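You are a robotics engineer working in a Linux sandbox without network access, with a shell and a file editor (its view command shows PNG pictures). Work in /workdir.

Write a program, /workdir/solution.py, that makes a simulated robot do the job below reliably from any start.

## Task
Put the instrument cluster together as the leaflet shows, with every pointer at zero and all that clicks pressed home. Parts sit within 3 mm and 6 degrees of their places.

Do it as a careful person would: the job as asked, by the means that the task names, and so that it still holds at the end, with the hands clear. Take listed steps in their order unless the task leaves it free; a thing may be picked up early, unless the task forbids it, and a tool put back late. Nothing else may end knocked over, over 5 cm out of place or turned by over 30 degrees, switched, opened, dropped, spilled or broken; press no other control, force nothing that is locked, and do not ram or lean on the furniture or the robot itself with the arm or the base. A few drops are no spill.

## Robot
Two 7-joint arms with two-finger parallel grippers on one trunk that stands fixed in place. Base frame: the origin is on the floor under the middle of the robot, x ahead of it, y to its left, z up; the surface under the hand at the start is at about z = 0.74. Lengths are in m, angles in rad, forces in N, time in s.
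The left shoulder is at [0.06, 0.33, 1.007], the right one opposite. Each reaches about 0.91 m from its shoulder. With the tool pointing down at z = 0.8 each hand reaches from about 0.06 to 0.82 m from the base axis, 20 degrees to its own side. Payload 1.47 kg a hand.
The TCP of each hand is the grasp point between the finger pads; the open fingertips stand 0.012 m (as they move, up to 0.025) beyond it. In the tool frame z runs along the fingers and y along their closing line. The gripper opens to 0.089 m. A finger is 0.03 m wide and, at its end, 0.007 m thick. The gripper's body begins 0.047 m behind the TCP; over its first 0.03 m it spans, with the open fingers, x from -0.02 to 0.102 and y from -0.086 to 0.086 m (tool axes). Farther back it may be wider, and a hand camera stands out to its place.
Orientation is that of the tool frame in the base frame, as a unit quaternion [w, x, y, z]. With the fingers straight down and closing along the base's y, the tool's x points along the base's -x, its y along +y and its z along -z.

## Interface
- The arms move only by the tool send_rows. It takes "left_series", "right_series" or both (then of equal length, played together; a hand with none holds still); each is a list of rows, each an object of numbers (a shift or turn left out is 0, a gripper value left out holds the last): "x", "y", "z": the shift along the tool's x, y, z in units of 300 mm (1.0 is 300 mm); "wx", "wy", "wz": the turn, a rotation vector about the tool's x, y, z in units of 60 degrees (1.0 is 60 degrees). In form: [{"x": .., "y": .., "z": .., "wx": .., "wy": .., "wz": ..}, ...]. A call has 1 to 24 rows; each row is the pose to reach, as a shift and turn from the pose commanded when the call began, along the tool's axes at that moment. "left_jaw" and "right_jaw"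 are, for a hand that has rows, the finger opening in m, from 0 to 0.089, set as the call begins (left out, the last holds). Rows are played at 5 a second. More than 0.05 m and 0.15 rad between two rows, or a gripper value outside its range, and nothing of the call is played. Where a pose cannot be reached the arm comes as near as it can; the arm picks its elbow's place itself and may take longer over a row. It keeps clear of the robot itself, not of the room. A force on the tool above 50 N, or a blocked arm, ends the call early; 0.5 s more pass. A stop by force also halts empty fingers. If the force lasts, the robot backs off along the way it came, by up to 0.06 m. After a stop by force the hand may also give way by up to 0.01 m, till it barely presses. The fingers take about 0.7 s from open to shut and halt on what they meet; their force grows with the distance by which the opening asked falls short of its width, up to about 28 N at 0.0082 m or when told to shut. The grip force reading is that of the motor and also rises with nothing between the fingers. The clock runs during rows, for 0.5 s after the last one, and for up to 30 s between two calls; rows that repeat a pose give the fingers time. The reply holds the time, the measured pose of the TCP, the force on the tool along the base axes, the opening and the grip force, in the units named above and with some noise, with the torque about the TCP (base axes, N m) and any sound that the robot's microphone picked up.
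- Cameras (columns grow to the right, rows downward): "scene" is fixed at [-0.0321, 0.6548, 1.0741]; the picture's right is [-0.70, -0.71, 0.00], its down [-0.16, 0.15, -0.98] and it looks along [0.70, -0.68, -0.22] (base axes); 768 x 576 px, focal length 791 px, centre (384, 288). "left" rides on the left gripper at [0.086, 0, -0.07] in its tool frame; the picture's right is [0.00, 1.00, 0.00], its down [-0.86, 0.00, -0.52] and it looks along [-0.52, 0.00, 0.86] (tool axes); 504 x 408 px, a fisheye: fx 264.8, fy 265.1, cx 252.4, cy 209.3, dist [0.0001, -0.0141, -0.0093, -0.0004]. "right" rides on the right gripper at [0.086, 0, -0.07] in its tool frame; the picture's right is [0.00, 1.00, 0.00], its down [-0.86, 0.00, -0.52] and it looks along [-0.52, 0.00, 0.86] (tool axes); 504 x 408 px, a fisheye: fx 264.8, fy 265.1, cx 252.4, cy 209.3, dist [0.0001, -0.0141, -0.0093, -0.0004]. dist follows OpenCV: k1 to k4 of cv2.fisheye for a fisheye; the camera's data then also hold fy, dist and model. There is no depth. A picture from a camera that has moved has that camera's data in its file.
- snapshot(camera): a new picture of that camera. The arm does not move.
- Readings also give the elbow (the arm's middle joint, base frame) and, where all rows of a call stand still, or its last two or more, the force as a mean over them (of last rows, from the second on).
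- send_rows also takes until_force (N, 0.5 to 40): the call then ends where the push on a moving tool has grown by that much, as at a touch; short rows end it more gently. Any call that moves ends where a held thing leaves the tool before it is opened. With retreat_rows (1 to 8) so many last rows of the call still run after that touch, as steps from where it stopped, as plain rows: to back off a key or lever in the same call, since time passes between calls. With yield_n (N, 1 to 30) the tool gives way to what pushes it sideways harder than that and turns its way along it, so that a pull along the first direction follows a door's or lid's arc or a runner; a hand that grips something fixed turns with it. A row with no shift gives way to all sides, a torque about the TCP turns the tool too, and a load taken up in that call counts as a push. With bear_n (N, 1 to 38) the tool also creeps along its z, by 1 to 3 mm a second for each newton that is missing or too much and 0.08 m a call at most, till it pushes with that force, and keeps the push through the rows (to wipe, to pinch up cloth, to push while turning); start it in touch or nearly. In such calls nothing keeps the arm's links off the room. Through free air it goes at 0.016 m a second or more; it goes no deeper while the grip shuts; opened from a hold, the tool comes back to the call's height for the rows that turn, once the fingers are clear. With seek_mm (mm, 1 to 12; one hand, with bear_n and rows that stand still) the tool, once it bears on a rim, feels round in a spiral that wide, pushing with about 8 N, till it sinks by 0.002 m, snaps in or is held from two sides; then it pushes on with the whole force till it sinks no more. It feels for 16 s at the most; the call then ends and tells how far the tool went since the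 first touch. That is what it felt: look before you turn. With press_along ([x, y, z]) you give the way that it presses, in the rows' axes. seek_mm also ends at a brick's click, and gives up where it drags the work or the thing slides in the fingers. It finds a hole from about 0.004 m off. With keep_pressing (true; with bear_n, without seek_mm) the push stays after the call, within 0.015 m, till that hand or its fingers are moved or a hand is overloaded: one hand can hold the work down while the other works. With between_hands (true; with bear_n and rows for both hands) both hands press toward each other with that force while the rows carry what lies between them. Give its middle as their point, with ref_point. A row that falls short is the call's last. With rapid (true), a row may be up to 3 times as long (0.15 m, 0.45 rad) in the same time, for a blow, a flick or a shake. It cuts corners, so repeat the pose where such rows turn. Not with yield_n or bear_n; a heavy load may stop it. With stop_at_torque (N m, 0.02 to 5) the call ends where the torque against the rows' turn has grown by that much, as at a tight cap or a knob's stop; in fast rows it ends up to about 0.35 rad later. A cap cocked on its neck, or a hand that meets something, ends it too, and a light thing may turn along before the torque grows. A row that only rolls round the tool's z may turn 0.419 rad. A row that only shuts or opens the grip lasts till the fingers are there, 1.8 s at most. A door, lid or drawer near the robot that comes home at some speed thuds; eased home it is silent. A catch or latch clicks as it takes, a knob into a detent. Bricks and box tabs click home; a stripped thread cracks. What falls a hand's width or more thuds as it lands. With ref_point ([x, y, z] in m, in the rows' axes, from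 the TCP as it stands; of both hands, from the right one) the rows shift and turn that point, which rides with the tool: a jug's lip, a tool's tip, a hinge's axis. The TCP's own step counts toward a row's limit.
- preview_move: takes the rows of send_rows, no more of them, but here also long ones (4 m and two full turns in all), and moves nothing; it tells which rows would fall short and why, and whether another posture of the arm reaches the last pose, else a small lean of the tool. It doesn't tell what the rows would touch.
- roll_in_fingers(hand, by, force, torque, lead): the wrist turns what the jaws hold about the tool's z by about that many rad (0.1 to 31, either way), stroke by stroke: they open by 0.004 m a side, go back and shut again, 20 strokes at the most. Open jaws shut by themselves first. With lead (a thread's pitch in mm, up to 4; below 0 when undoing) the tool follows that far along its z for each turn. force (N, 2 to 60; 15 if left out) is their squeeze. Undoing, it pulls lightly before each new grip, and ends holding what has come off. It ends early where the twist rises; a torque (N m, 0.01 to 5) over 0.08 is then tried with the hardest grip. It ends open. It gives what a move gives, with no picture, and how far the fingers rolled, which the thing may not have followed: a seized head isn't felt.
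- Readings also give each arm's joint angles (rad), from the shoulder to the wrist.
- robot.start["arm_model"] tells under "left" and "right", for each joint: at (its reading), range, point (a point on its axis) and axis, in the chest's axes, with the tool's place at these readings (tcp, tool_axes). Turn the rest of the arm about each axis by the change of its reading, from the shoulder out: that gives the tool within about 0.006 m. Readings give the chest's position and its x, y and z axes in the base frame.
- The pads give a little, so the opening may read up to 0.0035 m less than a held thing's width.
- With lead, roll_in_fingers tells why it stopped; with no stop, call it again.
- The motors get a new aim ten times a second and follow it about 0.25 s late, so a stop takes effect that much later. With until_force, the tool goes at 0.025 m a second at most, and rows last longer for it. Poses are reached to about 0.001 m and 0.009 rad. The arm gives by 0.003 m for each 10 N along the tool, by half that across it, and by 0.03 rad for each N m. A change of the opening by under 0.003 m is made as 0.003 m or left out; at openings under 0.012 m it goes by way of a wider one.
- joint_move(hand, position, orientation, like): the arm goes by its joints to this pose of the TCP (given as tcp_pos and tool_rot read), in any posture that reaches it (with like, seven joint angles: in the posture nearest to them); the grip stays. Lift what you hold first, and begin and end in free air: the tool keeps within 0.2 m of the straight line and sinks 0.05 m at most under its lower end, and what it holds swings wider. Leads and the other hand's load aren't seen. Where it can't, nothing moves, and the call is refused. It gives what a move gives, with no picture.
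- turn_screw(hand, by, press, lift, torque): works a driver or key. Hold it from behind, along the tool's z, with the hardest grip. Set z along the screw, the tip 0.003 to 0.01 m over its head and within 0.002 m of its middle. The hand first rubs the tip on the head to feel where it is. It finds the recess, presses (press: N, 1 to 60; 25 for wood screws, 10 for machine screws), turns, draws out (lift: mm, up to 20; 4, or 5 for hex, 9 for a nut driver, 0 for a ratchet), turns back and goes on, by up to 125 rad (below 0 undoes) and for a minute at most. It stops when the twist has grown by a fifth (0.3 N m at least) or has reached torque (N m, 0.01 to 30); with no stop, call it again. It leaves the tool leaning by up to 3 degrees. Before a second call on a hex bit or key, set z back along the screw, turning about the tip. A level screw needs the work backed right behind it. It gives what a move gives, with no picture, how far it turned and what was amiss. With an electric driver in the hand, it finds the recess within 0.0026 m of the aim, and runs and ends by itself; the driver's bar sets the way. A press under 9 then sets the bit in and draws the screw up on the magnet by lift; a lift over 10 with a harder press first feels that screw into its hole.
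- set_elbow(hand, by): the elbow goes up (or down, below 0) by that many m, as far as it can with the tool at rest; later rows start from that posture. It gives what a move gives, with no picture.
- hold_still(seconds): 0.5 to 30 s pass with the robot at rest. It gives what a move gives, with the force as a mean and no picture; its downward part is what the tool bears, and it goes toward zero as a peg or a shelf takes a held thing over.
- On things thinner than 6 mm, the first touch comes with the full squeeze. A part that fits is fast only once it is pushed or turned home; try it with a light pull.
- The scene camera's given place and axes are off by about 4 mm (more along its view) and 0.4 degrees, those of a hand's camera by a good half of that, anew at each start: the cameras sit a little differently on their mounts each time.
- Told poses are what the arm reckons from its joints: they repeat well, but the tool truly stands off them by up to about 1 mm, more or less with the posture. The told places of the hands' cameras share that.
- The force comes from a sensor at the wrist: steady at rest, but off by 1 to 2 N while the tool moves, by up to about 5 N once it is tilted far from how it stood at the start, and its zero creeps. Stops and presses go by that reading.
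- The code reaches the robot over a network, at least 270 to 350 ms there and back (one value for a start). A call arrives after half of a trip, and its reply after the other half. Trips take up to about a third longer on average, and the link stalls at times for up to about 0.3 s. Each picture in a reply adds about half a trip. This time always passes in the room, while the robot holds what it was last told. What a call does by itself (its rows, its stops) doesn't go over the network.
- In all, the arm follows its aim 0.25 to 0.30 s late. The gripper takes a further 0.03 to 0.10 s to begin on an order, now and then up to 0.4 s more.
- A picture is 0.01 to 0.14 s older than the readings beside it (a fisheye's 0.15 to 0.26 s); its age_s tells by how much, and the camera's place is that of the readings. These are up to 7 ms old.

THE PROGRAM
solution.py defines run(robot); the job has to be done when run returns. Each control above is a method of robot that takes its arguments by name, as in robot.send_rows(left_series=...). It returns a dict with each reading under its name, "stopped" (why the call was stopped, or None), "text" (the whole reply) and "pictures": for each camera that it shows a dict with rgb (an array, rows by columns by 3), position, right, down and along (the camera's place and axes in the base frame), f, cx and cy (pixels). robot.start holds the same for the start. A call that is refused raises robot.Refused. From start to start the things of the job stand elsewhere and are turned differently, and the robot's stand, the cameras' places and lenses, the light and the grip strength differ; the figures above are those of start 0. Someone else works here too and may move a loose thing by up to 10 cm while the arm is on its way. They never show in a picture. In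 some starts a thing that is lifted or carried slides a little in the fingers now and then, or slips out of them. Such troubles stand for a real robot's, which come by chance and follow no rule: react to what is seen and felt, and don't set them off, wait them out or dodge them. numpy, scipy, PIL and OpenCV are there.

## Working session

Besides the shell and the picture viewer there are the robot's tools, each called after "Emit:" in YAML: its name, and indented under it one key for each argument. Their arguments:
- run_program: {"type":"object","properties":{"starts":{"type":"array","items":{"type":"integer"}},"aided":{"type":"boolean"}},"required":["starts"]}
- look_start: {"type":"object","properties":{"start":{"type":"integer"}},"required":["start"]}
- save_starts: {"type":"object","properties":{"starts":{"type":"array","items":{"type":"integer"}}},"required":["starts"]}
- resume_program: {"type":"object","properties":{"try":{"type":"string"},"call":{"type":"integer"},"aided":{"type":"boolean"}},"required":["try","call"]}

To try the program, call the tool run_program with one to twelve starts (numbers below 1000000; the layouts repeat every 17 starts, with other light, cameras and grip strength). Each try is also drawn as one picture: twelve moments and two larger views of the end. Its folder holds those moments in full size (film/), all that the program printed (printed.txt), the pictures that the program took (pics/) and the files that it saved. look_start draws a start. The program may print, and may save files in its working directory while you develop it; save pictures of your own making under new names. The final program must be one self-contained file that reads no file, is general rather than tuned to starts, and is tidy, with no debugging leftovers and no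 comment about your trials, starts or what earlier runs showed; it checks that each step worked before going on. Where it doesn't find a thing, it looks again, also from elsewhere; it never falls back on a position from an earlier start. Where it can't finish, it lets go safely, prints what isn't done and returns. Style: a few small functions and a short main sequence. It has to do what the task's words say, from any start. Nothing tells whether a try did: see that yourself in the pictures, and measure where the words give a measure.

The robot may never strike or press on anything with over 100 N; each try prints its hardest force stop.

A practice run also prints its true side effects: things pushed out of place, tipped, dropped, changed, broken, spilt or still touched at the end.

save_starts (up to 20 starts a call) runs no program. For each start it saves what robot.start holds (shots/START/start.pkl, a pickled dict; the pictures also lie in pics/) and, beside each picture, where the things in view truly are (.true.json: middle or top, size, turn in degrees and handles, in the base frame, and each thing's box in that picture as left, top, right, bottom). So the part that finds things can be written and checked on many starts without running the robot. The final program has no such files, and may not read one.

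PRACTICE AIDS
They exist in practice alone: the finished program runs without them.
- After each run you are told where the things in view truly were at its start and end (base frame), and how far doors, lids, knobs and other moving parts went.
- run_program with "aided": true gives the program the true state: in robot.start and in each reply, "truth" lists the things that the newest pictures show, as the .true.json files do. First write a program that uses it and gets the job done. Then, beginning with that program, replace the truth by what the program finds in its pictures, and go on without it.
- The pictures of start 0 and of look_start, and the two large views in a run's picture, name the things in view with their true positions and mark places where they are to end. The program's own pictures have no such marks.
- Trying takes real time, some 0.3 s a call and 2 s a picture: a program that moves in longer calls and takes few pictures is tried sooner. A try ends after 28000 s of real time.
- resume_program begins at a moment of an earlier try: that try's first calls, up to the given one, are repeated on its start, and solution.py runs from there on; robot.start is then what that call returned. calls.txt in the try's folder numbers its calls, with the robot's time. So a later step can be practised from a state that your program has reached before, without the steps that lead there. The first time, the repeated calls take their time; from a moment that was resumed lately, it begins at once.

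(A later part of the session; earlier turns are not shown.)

```bash
cd /workdir; ls; wc -l src/*.py; cat src/10_base.py src/15_shapes.py
```

```text
__pycache__
calls.py
dev.py
devlog.py
e.py
e1.py
e2.py
e_.py
ed.py
full.py
geo.py
lp.py
meas.py
mk.sh
nt.sh
o1.txt
old
pics
pr.sh
runs
sheet.py
shots
solution.py
src
start0
t10.py
t11.py
t12.py
t13.py
t14.py
t15.py
t16.py
t17.py
t18.py
t19.py
t20.py
t21.py
t22.py
t23.py
t24.py
t25.py
t30.py
t31.py
t32.py
t33.py
t34.py
t35.py
t36.py
t37.py
t38.py
t39.py
t40.py
t41.py
t42.py
t43.py
t44.py
t45.py
t46.py
t47.py
t48.py
t49.py
t50.py
t51.py
t52.py
t53.py
t54.py
t55.py
t56.py
t57.py
t58.py
t59.py
t60.py
t61.py
t7.py
t8.py
t9.py
tr.py
v
x.py
xlib.py
  117 src/10_base.py
  228 src/15_shapes.py
  241 src/20_vision.py
  201 src/30_hand.py
  185 src/40_bench.py
  276 src/50_handling.py
  140 src/55_lens.py
  228 src/60_steps.py
 1616 total
"""Puts the instrument cluster together in the order of the leaflet.

Poses are 4x4 matrices. Part frames have x to the right and y to the rear of the
finished cluster and z up; their measures are given in mm.
"""
from collections import namedtuple
from functools import lru_cache

import cv2
import numpy as np
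from scipy.spatial.transform import Rotation

MM = 1e-3


class Trouble(Exception):
    """A step did not work out."""


class Blocked(Trouble):
    """A part cannot be got at where it lies."""


# ---------------------------------------------------------------- poses

def pose(position=(0, 0, 0), rotation=np.eye(3)):
    T = np.eye(4)
    T[:3, :3], T[:3, 3] = rotation, position
    return T


def shift(x=0.0, y=0.0, z=0.0):
    """A shift in mm."""
    return pose(np.array([x, y, z]) * MM)


def spin(vector):
    """A turn by a rotation vector in rad."""
    return pose(rotation=cv2.Rodrigues(np.array(vector, float))[0])


def turn(x=0.0, y=0.0, z=0.0):
    """A turn by a rotation vector in degrees."""
    return spin(np.radians([x, y, z]))


def inv(T):
    return pose(-T[:3, :3].T @ T[:3, 3], T[:3, :3].T)


def apply(T, points):
    return np.asarray(points) @ T[:3, :3].T + T[:3, 3]


def rotvec(T):
    return Rotation.from_matrix(T[:3, :3]).as_rotvec()


def unit(v):
    return v / (np.linalg.norm(v, axis=-1, keepdims=True) + 1e-12)


def grid(xs, ys):
    """Points in the plane z = 0, rows by columns, from coordinates in mm."""
    return np.stack(np.broadcast_arrays(xs[None], ys[:, None], 0.0), -1) * MM


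def heading(T):
    return np.degrees(np.arctan2(T[1, 0], T[0, 0]))


def tilt(T):
    return np.degrees(np.arccos(np.clip(T[2, 2], -1, 1)))


def level(T):
    return pose(T[:3, 3]) @ turn(z=heading(T))


def apart(A, B):
    """The distance in mm and the angle in degrees between two poses."""
    return np.linalg.norm(A[:3, 3] - B[:3, 3]) / MM, np.degrees(np.linalg.norm(rotvec(inv(A) @ B)))


def blend(A, B, t):
    T = A @ spin(rotvec(inv(A) @ B) * t)
    T[:3, 3] = A[:3, 3] + t * (B[:3, 3] - A[:3, 3])
    return T


def sweep(A, B, roll):
    """Poses from A to B that turn about their own z the way round that comes nearest to roll (rad)."""
    D = inv(A) @ B
    twist = np.arctan2(D[1, 0] - D[0, 1], D[0, 0] + D[1, 1])
    twist += 2 * np.pi * round((roll - twist) / (2 * np.pi))
    return [blend(A, B @ spin((0, 0, -twist)), t) @ spin((0, 0, twist * t)) for t in np.linspace(0, 1, 4)]


DOWN = turn(y=180)
CAMERA = shift(85.6, 0, -69.9) @ turn(y=-31.15) @ turn(z=90)


def hand_at(position, yaw=0.0, lean=0.0):
    """A tool pose pointing down; at yaw 0 its camera is on the robot's side, and lean tips it forward."""
    return pose(position) @ turn(z=yaw) @ turn(y=-lean) @ DOWN


def tip_length(width):
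    """How far the fingertips stand beyond the TCP (mm) at this opening (mm)."""
    return np.sqrt(55 ** 2 - (width / 2 - 9) ** 2) - 29.0


def pinch(width, depth, yaw=0.0, offset=0.0, lean=0.0):
    """A tool pose that grips the origin, offset mm toward the camera and depth mm over the fingers' lowest corner."""
    a = np.radians(lean)
    beyond = (depth - (15.5 - np.sign(lean) * offset) * abs(np.sin(a))) / np.cos(a)
    return hand_at((0, 0, 0), yaw, lean) @ shift(-offset, 0, beyond - tip_length(width))


# ---------------------------------------------------------------- shapes

# A colour is u = log(red / green), v = log(blue / green), their tolerance and the range of log(green), all against
# white. Gloss and shade may stretch it along u, while v falls by slant.
Colour = namedtuple('Colour', 'u v tolerance dark light stretch slant', defaults=[1.0, 0.0])
BLUE, GREEN = Colour(-0.47, 0.41, 0.09, -2.0, 0.2), Colour(-0.52, -0.32, 0.22, -2.0, 0.2)
MINT, GLASS = Colour(-0.19, -0.07, 0.08, -1.2, 0.6), Colour(-0.29, 0.32, 0.08, -1.5, 0.2)
WHITE, BLACK = Colour(-0.02, 0.02, 0.14, -0.1, 2.0), Colour(-0.03, 0.07, 0.25, -5.0, -0.75)
GREY, OLIVE = Colour(-0.04, 0.07, 0.1, -1.2, 0.3), Colour(-0.04, -0.2, 0.14, -1.4, 0.4)
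COBALT, IVORY = Colour(-0.47, 0.57, 0.09, -2.5, 0.2, 3.5, 0.6), Colour(0.0, 0.01, 0.16, -0.5, 2.0)
RED, ORANGE = Colour(1.15, 0.0, 0.65, -3.0, 0.2), Colour(0.65, -0.1, 0.62, -1.5, 0.5)
AMBER, SLATE = Colour(0.3, -0.75, 0.45, -2.0, 0.5), Colour(-0.03, 0.07, 0.2, -5.0, -0.4)


def line(a, b, sign=0, step=4.0):
    """Edge samples: point, tangent and contrast (1: brighter on the tangent's left seen from above)."""
    a, b = np.array(a, float), np.array(b, float)
    n = max(2, int(np.linalg.norm(b - a) / step))
    t = np.linspace(0, 1, n + 2)[1:-1, None]
    return np.hstack([(a + t * (b - a)) * MM, np.tile([*unit(b - a), sign], (n, 1))])


def frame(x, y, z, w, h, sign=0, step=4.0):
    corners = [(x + i * w / 2, y + j * h / 2, z) for i, j in ((-1, -1), (1, -1), (1, 1), (-1, 1))]
    return np.vstack([line(corners[k - 1], corners[k], sign, step) for k in range(4)])


def ring(x, y, z, r, sign=0, n=16):
    a = np.arange(n) * 2 * np.pi / n
    c, s, one = np.cos(a), np.sin(a), np.ones(n)
    return np.stack([(x + r * c) * MM, (y + r * s) * MM, z * one * MM, -s, c, 0 * one, sign * one], 1)


def slab(origin, rays, low, high, axis):
    along = np.where(np.abs(rays[..., axis]) < 1e-9, 1e-9, rays[..., axis])
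    a, b = (low - origin[axis]) / along, (high - origin[axis]) / along
    return np.minimum(a, b), np.maximum(a, b)


class Box:
    def __init__(self, x, y, z, colour=None):
        self.low, self.high = np.sort([x, y, z], 1).T * MM
        self.colour, self.hull = colour, np.array([(a, b, c) for a in x for b in y for c in z]) * MM

    def span(self, origin, rays):
        """Where the rays enter and leave the solid."""
        enter, leave = zip(*(slab(origin, rays, self.low[k], self.high[k], k) for k in range(3)))
        return np.max(enter, 0), np.min(leave, 0)

    def outline(self, eye):
        (x0, y0, z0), (x1, y1, z1) = self.low / MM, self.high / MM
        return np.vstack([frame((x0 + x1) / 2, (y0 + y1) / 2, z, x1 - x0, y1 - y0, 0, 1.2) for z in (z0, z1)]
                         + [line((x, y, z0), (x, y, z1), 0, 1.2) for x in (x0, x1) for y in (y0, y1)])

    def gap(self, points):
        """The least sideways distance to points that the box comes to or passes when it moves along z."""
        points = points[points[:, 2] < self.high[2] + 0.7 * MM, :2]
        outside = np.maximum(0, np.maximum(self.low[:2] - points, points - self.high[:2]))
        return np.hypot(*outside.T).min(initial=1.0) / MM


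class Rod:
    """An upright cylinder."""

    def __init__(self, x, y, z, r, colour=None):
        self.centre, self.z, self.r = np.array([x, y]) * MM, np.array(z) * MM, r * MM
        self.colour, self.hull = colour, np.vstack([ring(x, y, end, r)[:, :3] for end in z])

    def span(self, origin, rays):
        o, d = origin[:2] - self.centre, rays[..., :2]
        a, b = d[..., 0] ** 2 + d[..., 1] ** 2 + 1e-14, d @ o
        square = b * b - a * (o @ o - self.r ** 2)
        root = np.sqrt(np.abs(square)) * np.sign(square)
        enter, leave = slab(origin, rays, *self.z, 2)
        return np.maximum((-b - root) / a, enter), np.minimum((-b + root) / a, leave)

    def outline(self, eye):
        (x, y), (z0, z1), r, way = self.centre / MM, self.z / MM, self.r / MM, eye[:2] - self.centre
        sides = np.arctan2(way[1], way[0]) + np.arccos(self.r / max(self.r, np.linalg.norm(way))) * np.array([-1, 1])
        return np.vstack([ring(x, y, z, r, 0, int(6 * r)) for z in (z0, z1)]
                         + [line((*p, z0), (*p, z1), 0, 1.0) for p in zip(x + r * np.cos(sides), y + r * np.sin(sides))])


class Shape:
    """Coloured solids.

    rests are the poses in which they lie over the ground, marks the edges that show them (else their
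    outlines do), keys the colours by which they are found, flips the moves that are easy to mistake,
    and tips the degrees by which they may lie aslant.
    """

    def __init__(self, name, solids, rests=(), marks=(), keys=None, flips=(), tips=0.01):
        self.name, self.solids, self.rests, self.marks, self.tips = name, solids, rests, list(marks), tips
        self.hull = np.vstack([solid.hull for solid in solids])
        self.middle = (self.hull.min(0) + self.hull.max(0)) / 2
        self.radius = np.linalg.norm(self.hull - self.middle, axis=1).max()
        self.big, self.flips = self.radius > 0.05, [np.eye(4), *flips]
        self.colours = list(dict.fromkeys(solid.colour for solid in solids if solid.colour))
        self.keys = keys or self.colours

    def edges(self, eye):
        return np.vstack(self.marks or [solid.outline(eye) for solid in self.solids])

    def cast(self, eye, rays):
        """How far the rays go to the shape, and the number of the colour that they meet (-1: none)."""
        depth, paint = np.full(rays.shape[:-1], np.inf), np.full(rays.shape[:-1], -1)
        for solid in self.solids:
            enter, leave = solid.span(eye, rays)
            first = (enter > 0) & (enter < leave) & (enter < depth)
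            depth[first], paint[first] = enter[first], self.colours.index(solid.colour) if solid.colour else -1
        return depth, paint

    def hides(self, eye, points, margin=0.6 * MM):
        depth = np.linalg.norm(points - eye, axis=-1)
        rays, hidden = (points - eye) / depth[..., None], np.zeros(depth.shape, bool)
        for solid in self.solids:
            enter, leave = solid.span(eye, rays)
            hidden |= (enter > 0) & (np.minimum(leave, depth) - enter > margin)
        return hidden

    def gap(self, points):
        return min(solid.gap(points) for solid in self.solids)


def gripper_shape(width, grow=0.0):
    """The gripper in its tool frame, with the edges of the fingers that its camera sees."""
    h, t, g = width / 2, tip_length(width), grow
    solids, marks = [Box((-40, 38), (-54, 54), (-150, -44 + g)), Box((38, 112), (-22, 22), (-110, -50))], []
    for s in (-1, 1):
        solids += [Box((-15.5 - g, 15.5 + g), (s * (h - g), s * (h + 7 + g)), (t - 42, t + g)),
                   Box((-8 - g, 8 + g), (s * h, s * (h + 13 + g)), (t - 42, t - 9 + g)),
                   Box((-16 - g, 16 + g), (s * (h - g - 2), s * (h + 17 + g)), (-60, t - 41 + g)),
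                   Box((-11 - g, 11 + g), (s * h, s * (h / 2 + 52 + g)), (-60, t - 46 + g))]
        marks += [line((15.25, s * (h + 7.3), t - 15), (15.25, s * (h + 7.3), t - 4), 0, 1.0),
                  line((-15.35, s * (h + 0.3), t - 19), (-15.35, s * (h + 0.3), t - 3), 0, 1.5),
                  line((-14, s * (h + 0.3), t - 1.2), (14, s * (h + 0.3), t - 1.2), 0, 2.0)]
    return Shape('gripper', solids, marks=marks)


def walls(x, y, z, thick, colour=None):
    return ([Box((-x, x), (s * y, s * (y - thick)), z, colour) for s in (-1, 1)]
            + [Box((s * x, s * (x - thick)), (-y, y), z, colour) for s in (-1, 1)])


def mirrored(*places):
    return [(s * x, y) for x, y in places for s in (-1, 1)]


def pointer_shape(name, radius, length):
    """The origin is on top of the hub, and the needle lies along x."""
    return Shape(name, [Rod(0, 0, (-10, 0), radius, BLACK), Box((radius, length), (-1.1, 1.1), (-6, -4.5), ORANGE)],
                 [shift(z=10)])


SOCKETS, SPINDLES = mirrored((21, 27), (79, -29)), mirrored((48, 6), (105, -2))
SLOT, STEM, ZERO = (0, -33), (108, -36), -135

HOUSING = Shape('housing', walls(128, 52, (-30, 0), 2, WHITE) + [Box((-126, 126), (-50, 50), (-30, -28), WHITE)],
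                [shift(z=30)], [frame(0, 0, 0, 256, 104, 1), frame(0, 0, 0, 252, 100, -1)],
                flips=[shift(-18), shift(18)])
CIRCUIT = Shape('circuit board',
                [Box((-124, 124), (-48, 48), (-1.6, 0), GREEN), Rod(*STEM, (0, 50), 1.6)]
                + [Rod(*p, (0, 8), 14.4, WHITE) for p in SPINDLES] + [Rod(*p, (8, 26), 1.2) for p in SPINDLES],
                [shift(z=13.6)],
                [frame(0, 0, 0, 248, 96, step=8), frame(*SLOT, 0, 24.8, 3.7, -1, 3)]
                + [ring(*p, 0, 3.6, -1, 12) for p in SOCKETS] + [ring(*p, 8, 14.5, 1, 24) for p in SPINDLES],
                flips=[turn(z=180)], tips=1)
DIAL = Shape('dial plate',
             [Box((-124, 124), (-48, 48), (-2, 0), SLATE), Box((-14, 14), (29, 43), (0, 11), SLATE)]
             + [Box((x * 80, x * 100), (y * 38, y * 46), (-19, -2)) for x in (-1, 1) for y in (-1, 1)],
             [shift(z=19)],
             [frame(0, 0, 0, 248, 96, step=6), frame(*SLOT, 0, 31.7, 13.7)]
             + [ring(*p, 0, r + d * 0.45, d, 24) for p, r in zip(SPINDLES, (37.75, 37.75, 16.75, 16.75))
                for d in (-1, 1)],
             flips=[turn(z=180)], tips=1)
SCALES = Shape('dial plate', DIAL.solids, marks=DIAL.marks[1:])
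HOOD = Shape('hood', walls(131, 55, (-23, 0), 7, BLACK), [shift(z=23)],
             [frame(0, 0, z, w, h) for z, w, h in ((0, 262, 110), (0, 248, 96), (-23, 262, 110))], tips=2)
LENS = Shape('lens', [Box((-134, 134), (-58, 58), (-11, 0), GLASS), Rod(*STEM, (0, 0.3), 6.5, BLACK)], [shift(z=20)],
             [ring(*STEM, 0.3, 6.5, -1, 24), ring(*STEM, 0.3, 3.7, 1, 12), frame(0, 0, 0, 268, 116, 1, 8)],
             [GLASS], [turn(z=180), *(shift(x) @ turn(z=yaw) for x in (-12, 12) for yaw in (0, 180))])
LAMP = Shape('lamp', [Rod(0, 0, (-4.5, 0), 3.25, COBALT), Rod(0, 0, (0, 9), 5.7, COBALT),
                      Rod(0, 0, (9, 14), 2.5, IVORY)], [shift(z=5.75) @ turn(x=90), np.eye(4), shift(z=4.5)])
DISPLAY = Shape('display',
                [Box((-17, 17), (-8, 8), (0, 15), GREY), Box((-12, 12), (-1.5, 1.5), (-4.5, 0), BLACK),
                 Box((-17, 17), (-7.9, 7.9), (15, 15.05), OLIVE), Box((-16, 16), (-7.4, -5.6), (15, 15.1), AMBER)],
                [shift(z=8) @ turn(x=90), np.eye(4)],
                [Box((-17, 17), (-8, 8), (0, 15)).outline(None), Box((-12, 12), (-1.5, 1.5), (-4.5, 0)).outline(None)],
                [GREY, OLIVE], [turn(z=180), shift(z=15) @ turn(y=180), shift(z=15) @ turn(x=180)])
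BUTTON = Shape('button', [Rod(0, 0, (-13, 0), 4.7, RED), Rod(0, 0, (-7.5, -4.5), 5.5, RED)], [shift(z=13)])
TIP = Shape('spindle', [Rod(0, 0, (-1, 0), 1.2)], marks=[ring(0, 0, 0, 1.2, 1, 12)])
LONG, SHORT = pointer_shape('long pointer', 7, 35), pointer_shape('short pointer', 5.5, 16)

# In the housing, the dial plate's outer edge is easily mistaken for the rim.
AS_FITTED = {DIAL: SCALES}

# The kit board has the frame of the housing that stands on it; the leaflet leans back from its foot.
BOARD = Shape('kit board', [Box((-423, 147), (-93, 217), (-38, -30)), Box((-407.8, -196.2), (36, 68), (-30, -24))]
              + [Box((x * 58, x * 66), (104, 196), (-30, -18)) for x in (-1, 1)]
              + [Box((x * 110, x * 137), (y * 35, y * 60), (-30, -16)) for x in (-1, 1) for y in (-1, 1)]
              + [Rod(-200 - 54 * k, 0, (-30, -24), 7) for k in range(4)] + [Rod(-200, -55, (-30, -24), 3)])
FOOT = Shape('leaflet', [Box((-210, 210), (0, 30), (0, 1), WHITE), Box((-210, 210), (-20, 0), (0, 1), MINT)],
             [shift(z=-8)])
LEAFLET = Shape('leaflet', [Box((-225, 225), (-3, 10), (0, 330))])


class Part:
    """A shape at a pose."""

    def __init__(self, shape, where):
        self.shape, self.pose = shape, where

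    @property
    def middle(self):
        return apply(self.pose, self.shape.middle)

    @property
    def upright(self):
        return tilt(self.pose) < 30

    def same(self, other):
        return (self.overlaps(other, 0.4) and self.upright == other.upright
                and abs(self.middle[2] - other.middle[2]) < 3 * MM)

    def overlaps(self, other, share):
        return np.linalg.norm((self.middle - other.middle)[:2]) < share * max(self.shape.radius, other.shape.radius)
```

```bash
cd /workdir; cat src/20_vision.py
```

```text
# ---------------------------------------------------------------- pictures

class View:
    """A picture of a hand's camera, with the pose of the tool that took it."""

    def __init__(self, picture, hand):
        self.hand, self.tool, self.width, self.maps = hand, hand.pose, hand.width, {}
        self.rgb = picture['rgb'].astype(np.float32)
        self.focal = np.array([picture['f'], picture['fy']])
        self.centre = np.array([picture['cx'], picture['cy']]) - 0.5
        self.dist = np.array([*picture['dist'][::-1], 1.0])
        self.gripper = gripper_shape(self.width, grow=1.2)
        red, green, blue = np.log(cv2.GaussianBlur(self.rgb, (0, 0), 0.6) + 3).transpose(2, 0, 1)
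        self.tint = np.dstack([red - green, blue - green, green])

    @property
    def camera(self):
        return self.tool @ self.hand.mount

    def project(self, points):
        """Pixels of points given in the camera's frame."""
        r = np.linalg.norm(points[..., :2], axis=-1) + 1e-12
        angle = np.arctan2(r, points[..., 2])
        return self.centre + self.focal * points[..., :2] * (angle * np.polyval(self.dist, angle ** 2) / r)[..., None]

    def shows(self, points, others=()):
        """Which points of the camera's frame are in the picture and hidden by neither the gripper nor other things."""
        pixels, size = self.project(points), np.array(self.rgb.shape[1::-1])
        seen = ((pixels > 3) & (pixels < size - 4)).all(-1) & (unit(points)[..., 2] > 0.53)
        seen &= ~self.gripper.hides(self.hand.mount[:3, 3], apply(self.hand.mount, points), 0.0)
        for other in others:
            into = inv(other.pose) @ self.camera
            rays, centre = unit(points), apply(inv(into), other.shape.middle)
            near = seen & (np.linalg.norm(np.cross(rays, centre), axis=-1) < other.shape.radius)
            seen[near] = ~other.shape.hides(into[:3, 3], apply(into, points[near]))
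        return seen

    def closeness(self, point, others=()):
        """How well a point of the base frame is seen: zero if it is not."""
        point = apply(inv(self.camera), [point])
        return (self.shows(point, others) * point[:, 2] / (point ** 2).sum())[0]

    def white(self):
        """The tint of white in this camera, from the blue of the kit boards."""
        tints, blue = self.tint.reshape(-1, 3), np.array(BLUE[:2])
        for tolerance in (0.25, 0.15, 0.08, 0.05, 0.05):
            near = tints[(np.abs(tints[:, :2] - blue) < tolerance).all(1) & (tints[:, 2] > 3.3)]
            if len(near) < 1500:
                return None
            blue = np.median(near[:, :2], 0)
        return np.median(near, 0) - (*BLUE[:2], -0.48)

    def likeness(self, colour, pixels):
        """How like a colour the picture is at these pixels, from 0 to 1."""
        if colour not in self.maps:
            u, v, light = (self.tint - self.hand.white - (colour.u, colour.v, 0)).transpose(2, 0, 1)
            off = ((u / colour.stretch) ** 2 + (v + colour.slant * u) ** 2) / colour.tolerance ** 2
            within = np.clip(0.5 + 4 * np.minimum(light - colour.dark, colour.light - light), 0, 1)
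            self.maps[colour] = (within / (1 + off ** 2)).astype(np.float32)
        return sample(self.maps[colour], pixels)

    def seen(self, colour, points):
        """How like a colour these points of the base frame look; zero where they are out of sight."""
        points = apply(inv(self.camera), points)
        return self.shows(points) * self.likeness(colour, self.project(points))

    def find_edges(self, T, edges, reach):
        """For each edge sample the strongest step in colour across it: pixel, normal and weight."""
        points = apply(T, edges[:, :3])
        pixels = self.project(points)
        along = unit(self.project(points + 1e-4 * edges[:, 3:6] @ T[:3, :3].T) - pixels)
        normal = along[:, ::-1] * (1, -1)
        offsets = np.arange(-reach - 1, reach + 1.01, 0.25)
        across = pixels[:, None] + offsets[:, None] * normal[:, None]
        profile = sum(sample(self.rgb, across + k * along[:, None], cv2.INTER_CUBIC) for k in (-1, 0, 1)) / 3
        step, offsets = profile[:, 6:] - profile[:, :-6], offsets[3:-3]
        strength = np.where(edges[:, 6:] == 0, np.linalg.norm(step, axis=2), edges[:, 6:] * step.sum(2) / 1.7)
        before, here, after = strength[:, :-2], strength[:, 1:-1], strength[:, 2:]
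        peaks = np.where((here >= before) & (here > after), here, 0) / (1 + (offsets[1:-1] / reach) ** 2)
        best = np.arange(len(edges)), peaks.argmax(1)
        a, b, c = before[best], here[best], after[best]
        offset = offsets[1:-1][best[1]] + 0.25 * np.clip((a - c) / (2 * (a - 2 * b + c) - 1e-6), -1, 1)
        return pixels + offset[:, None] * normal, normal, np.clip((peaks[best] - 5) / 20, 0, 1)


def sample(image, pixels, how=cv2.INTER_LINEAR):
    return cv2.remap(image, pixels.astype(np.float32), None, how)


# ---------------------------------------------------------------- finding parts

@lru_cache(None)
def template(shape, rest):
    """A resting shape seen from above: its pose over the ground, pixel size, height, and its colours' masks by yaw."""
    T = pose(-apply(shape.rests[rest], shape.middle) * (1, 1, 0)) @ shape.rests[rest]
    pixel = float(np.clip(shape.radius / MM / 14, 1.2, 3.5))
    count = int(shape.radius / MM / pixel) + 5
    steps = (np.arange(3 * (2 * count + 1)) - 3 * count - 1) * pixel / 3
    eye = apply(inv(T), (0, 0, 20.0))
    depth, paint = shape.cast(eye, unit(apply(inv(T), grid(steps, steps)) - eye))
    masks, turned = {}, {}
    for colour in shape.keys:
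        inner = (paint == shape.colours.index(colour)).astype(np.float32)
        if inner.sum() > 100:
            outer = cv2.dilate(inner, cv2.getStructuringElement(cv2.MORPH_ELLIPSE, (21, 21))) - inner
            masks[colour] = 9 * cv2.resize(inner / inner.sum() - outer / outer.sum(), (2 * count + 1,) * 2,
                                           interpolation=cv2.INTER_AREA)
    for yaw in range(0, 360, 3 if shape.big else 15):
        about = cv2.getRotationMatrix2D((count, count), -yaw, 1)
        new = np.array([cv2.warpAffine(mask, about, mask.shape) for mask in masks.values()])
        if all(np.abs(new - old).sum() > 0.13 * np.abs(new).sum() for old in turned.values()):
            turned[yaw] = new
    return T, pixel, 20 - np.median(depth[paint >= 0]), list(masks), turned


def sightings(view, shape, ground, centre, reach, others=()):
    """Score, pose and the point seen, for the places within reach mm that look like a shape resting at this height."""
    for rest in range(len(shape.rests)):
        T, pixel, height, colours, turned = template(shape, rest)
        steps = np.arange(-reach, reach, pixel)
        plane = grid(steps, steps) + (*centre[:2], ground + height)
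        points = apply(inv(view.camera), plane)
        seen, pixels = view.shows(points, others), view.project(points)
        layers = [np.where(seen, view.likeness(colour, pixels), np.float32(0.3)) for colour in colours]
        scores = [np.prod([cv2.filter2D(layer, -1, mask).clip(0) for layer, mask in zip(layers, masks)], 0)
                  for masks in turned.values()]
        best, yaws = np.max(scores, 0) ** (1 / len(colours)), np.array(list(turned))[np.argmax(scores, 0)]
        for _ in range(6):
            row, column = np.unravel_index(best.argmax(), best.shape)
            if best[row, column] > 0.2:
                place = pose((*plane[row, column, :2], ground)) @ turn(z=yaws[row, column]) @ T
                yield float(best[row, column]), place, plane[row, column]
            cv2.circle(best, (int(column), int(row)), int(shape.radius / MM / pixel), -1, -1)


def fit_edges(pairs, place, spread, reaches):
    """Finds the parameters x for which the marks of shapes best match pictures.

    pairs holds (view, shape, other things in the way); place(x) gives each shape's pose in
    its camera, and spread how far each parameter is expected to be from zero.
    Returns x and the share of the edges that were found where they belong.
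    """
    spread = np.asarray(spread, float)
    x, share = np.zeros(len(spread)), 0.0
    for reach in reaches:
        found = []
        for k, ((view, shape, others), T) in enumerate(zip(pairs, place(x))):
            edges = shape.edges(inv(T)[:3, 3])
            if others is not None:
                edges = edges[~shape.hides(inv(T)[:3, 3], edges[:, :3]) & view.shows(apply(T, edges[:, :3]), others)]
            if len(edges) > 8:
                found.append((k, view, edges[:, :3], *view.find_edges(T, edges, reach)))
        if not found:
            return x, 0.0

        def misses(x):
            poses = place(x)
            return np.concatenate([((view.project(apply(poses[k], points)) - pixels) * normal).sum(1)
                                   for k, view, points, pixels, normal, _ in found])
        clear = np.concatenate([f[-1] for f in found])
        miss, change = misses(x), np.zeros(len(x))
        slopes = np.stack([(misses(x + 0.01 * e) - miss) / 0.01 for e in np.eye(len(x))], 1)
        for scale in (0.6, 0.4, 0.25, 0.2, 0.2):
            weight = 4 * clear / (1 + ((miss + slopes @ change) / (scale * reach)) ** 2) ** 2
            change = -np.linalg.solve(slopes.T * weight @ slopes + np.diag(spread ** -2),
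                                      slopes.T * weight @ miss + x / spread ** 2)
        x = x + change
        share = np.mean((clear > 0.15) & (np.abs(miss + slopes @ change) < 0.7))
    return x, share


def nudge(x):
    return shift(*x[:3]) @ turn(*x[3:6])


FIXED = 1e-3
FLAT = (5, 5, 2, FIXED, FIXED, 4)
FREE = (5, 5, 5, 3, 3, 4)
WIDE, NARROW = (7, 5, 3.5, 2.5, 1.5, 1.5), (3, 2, 1.5, 1.5)


def locate(views, shape, guess, spread=FLAT, reaches=WIDE, others=()):
    """A part's pose near a guess, by its edges, and how well it matches; spread is along and about its axes."""
    cameras = [inv(view.camera) @ guess for view in views]
    x, share = fit_edges([(view, shape, others) for view in views],
                         lambda x: [C @ nudge(x) for C in cameras], spread, reaches)
    return guess @ nudge(x), share


def resemblance(views, shape, T, others=()):
    """How well the pictures show each colour of a shape where it belongs, from 0 to 1."""
    steps, found = np.linspace(-1, 1, 80) * shape.radius / MM, [[] for _ in shape.colours]
    for view in views:
        C = inv(view.camera) @ T
        centre = apply(C, shape.middle)
        across = unit(np.cross(centre, (0.4, 1, 0)))
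        rays = unit(apply(pose(centre, np.transpose([across, np.cross(unit(centre), across), unit(centre)])),
                          grid(steps, steps)))
        depth, paint = shape.cast(inv(C)[:3, 3], rays @ C[:3, :3])
        points = rays * np.minimum(depth, 1.0)[..., None]
        facing = np.hypot(*np.gradient(np.minimum(depth, 1.0))) < 2 * (steps[1] - steps[0]) * MM
        seen, pixels = view.shows(points, others) & facing, view.project(points)
        for k, colour in enumerate(shape.colours):
            found[k] += view.likeness(colour, pixels)[seen & (paint == k)].tolist()
    return np.mean([(sum(values) + 3) / (len(values) + 10) for values in found])


def along_axes(spread, T):
    """A spread given along the axes of one frame, along those of the frame T in it."""
    return np.sqrt(np.reshape(spread, (2, 3)) ** 2 @ T[:3, :3] ** 2).ravel()


def settle(views, shape, guess, others=(), sure=False):
    """The pose of a resting part near a rough guess, turned the way that matches best, and how well it does.

    Unless the pictures are sure to tell its height, a small part is taken to lie at the height guessed.
    """
    spread = (6, 6, 2, shape.tips, shape.tips, 4) if shape.big else (3, 3, 2 if sure else 0.3, shape.tips, shape.tips, 10)
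    fits = [locate(views, shape, T, along_axes(spread, T), (10, *WIDE) if shape.big else WIDE, others)
            for T in (guess @ flip for flip in shape.flips) if T[2, 2] > -0.5]
    return max(((T, (share + resemblance(views, shape, T, others)) / 2) for T, share in fits), key=lambda fit: fit[1])


def calibrate(hand, views, parts):
    """Finds how the camera sits on its hand from its own fingers and from level parts; returns how well all fits."""
    pairs = [pair for view in views
             for pair in [(view, gripper_shape(view.width), None)] + [(view, part.shape, ()) for part in parts]]

    def poses(x):
        return [level(part.pose) @ shift(*p[:3]) @ turn(z=p[3]) for part, p in zip(parts, x[6:].reshape(-1, 4))]

    def place(x):
        mount = inv(CAMERA @ nudge(x))
        return [mount @ T for view in views for T in (np.eye(4), *(inv(view.tool) @ T for T in poses(x)))]
    x, share = fit_edges(pairs, place, [3, 3, 5, 0.4, 0.4, 0.4] + [6, 6, 6, 3] * len(parts), (14, 10) + WIDE)
    hand.mount = CAMERA @ nudge(x)
    for part, T in zip(parts, poses(x)):
        part.pose = T
    return share
```

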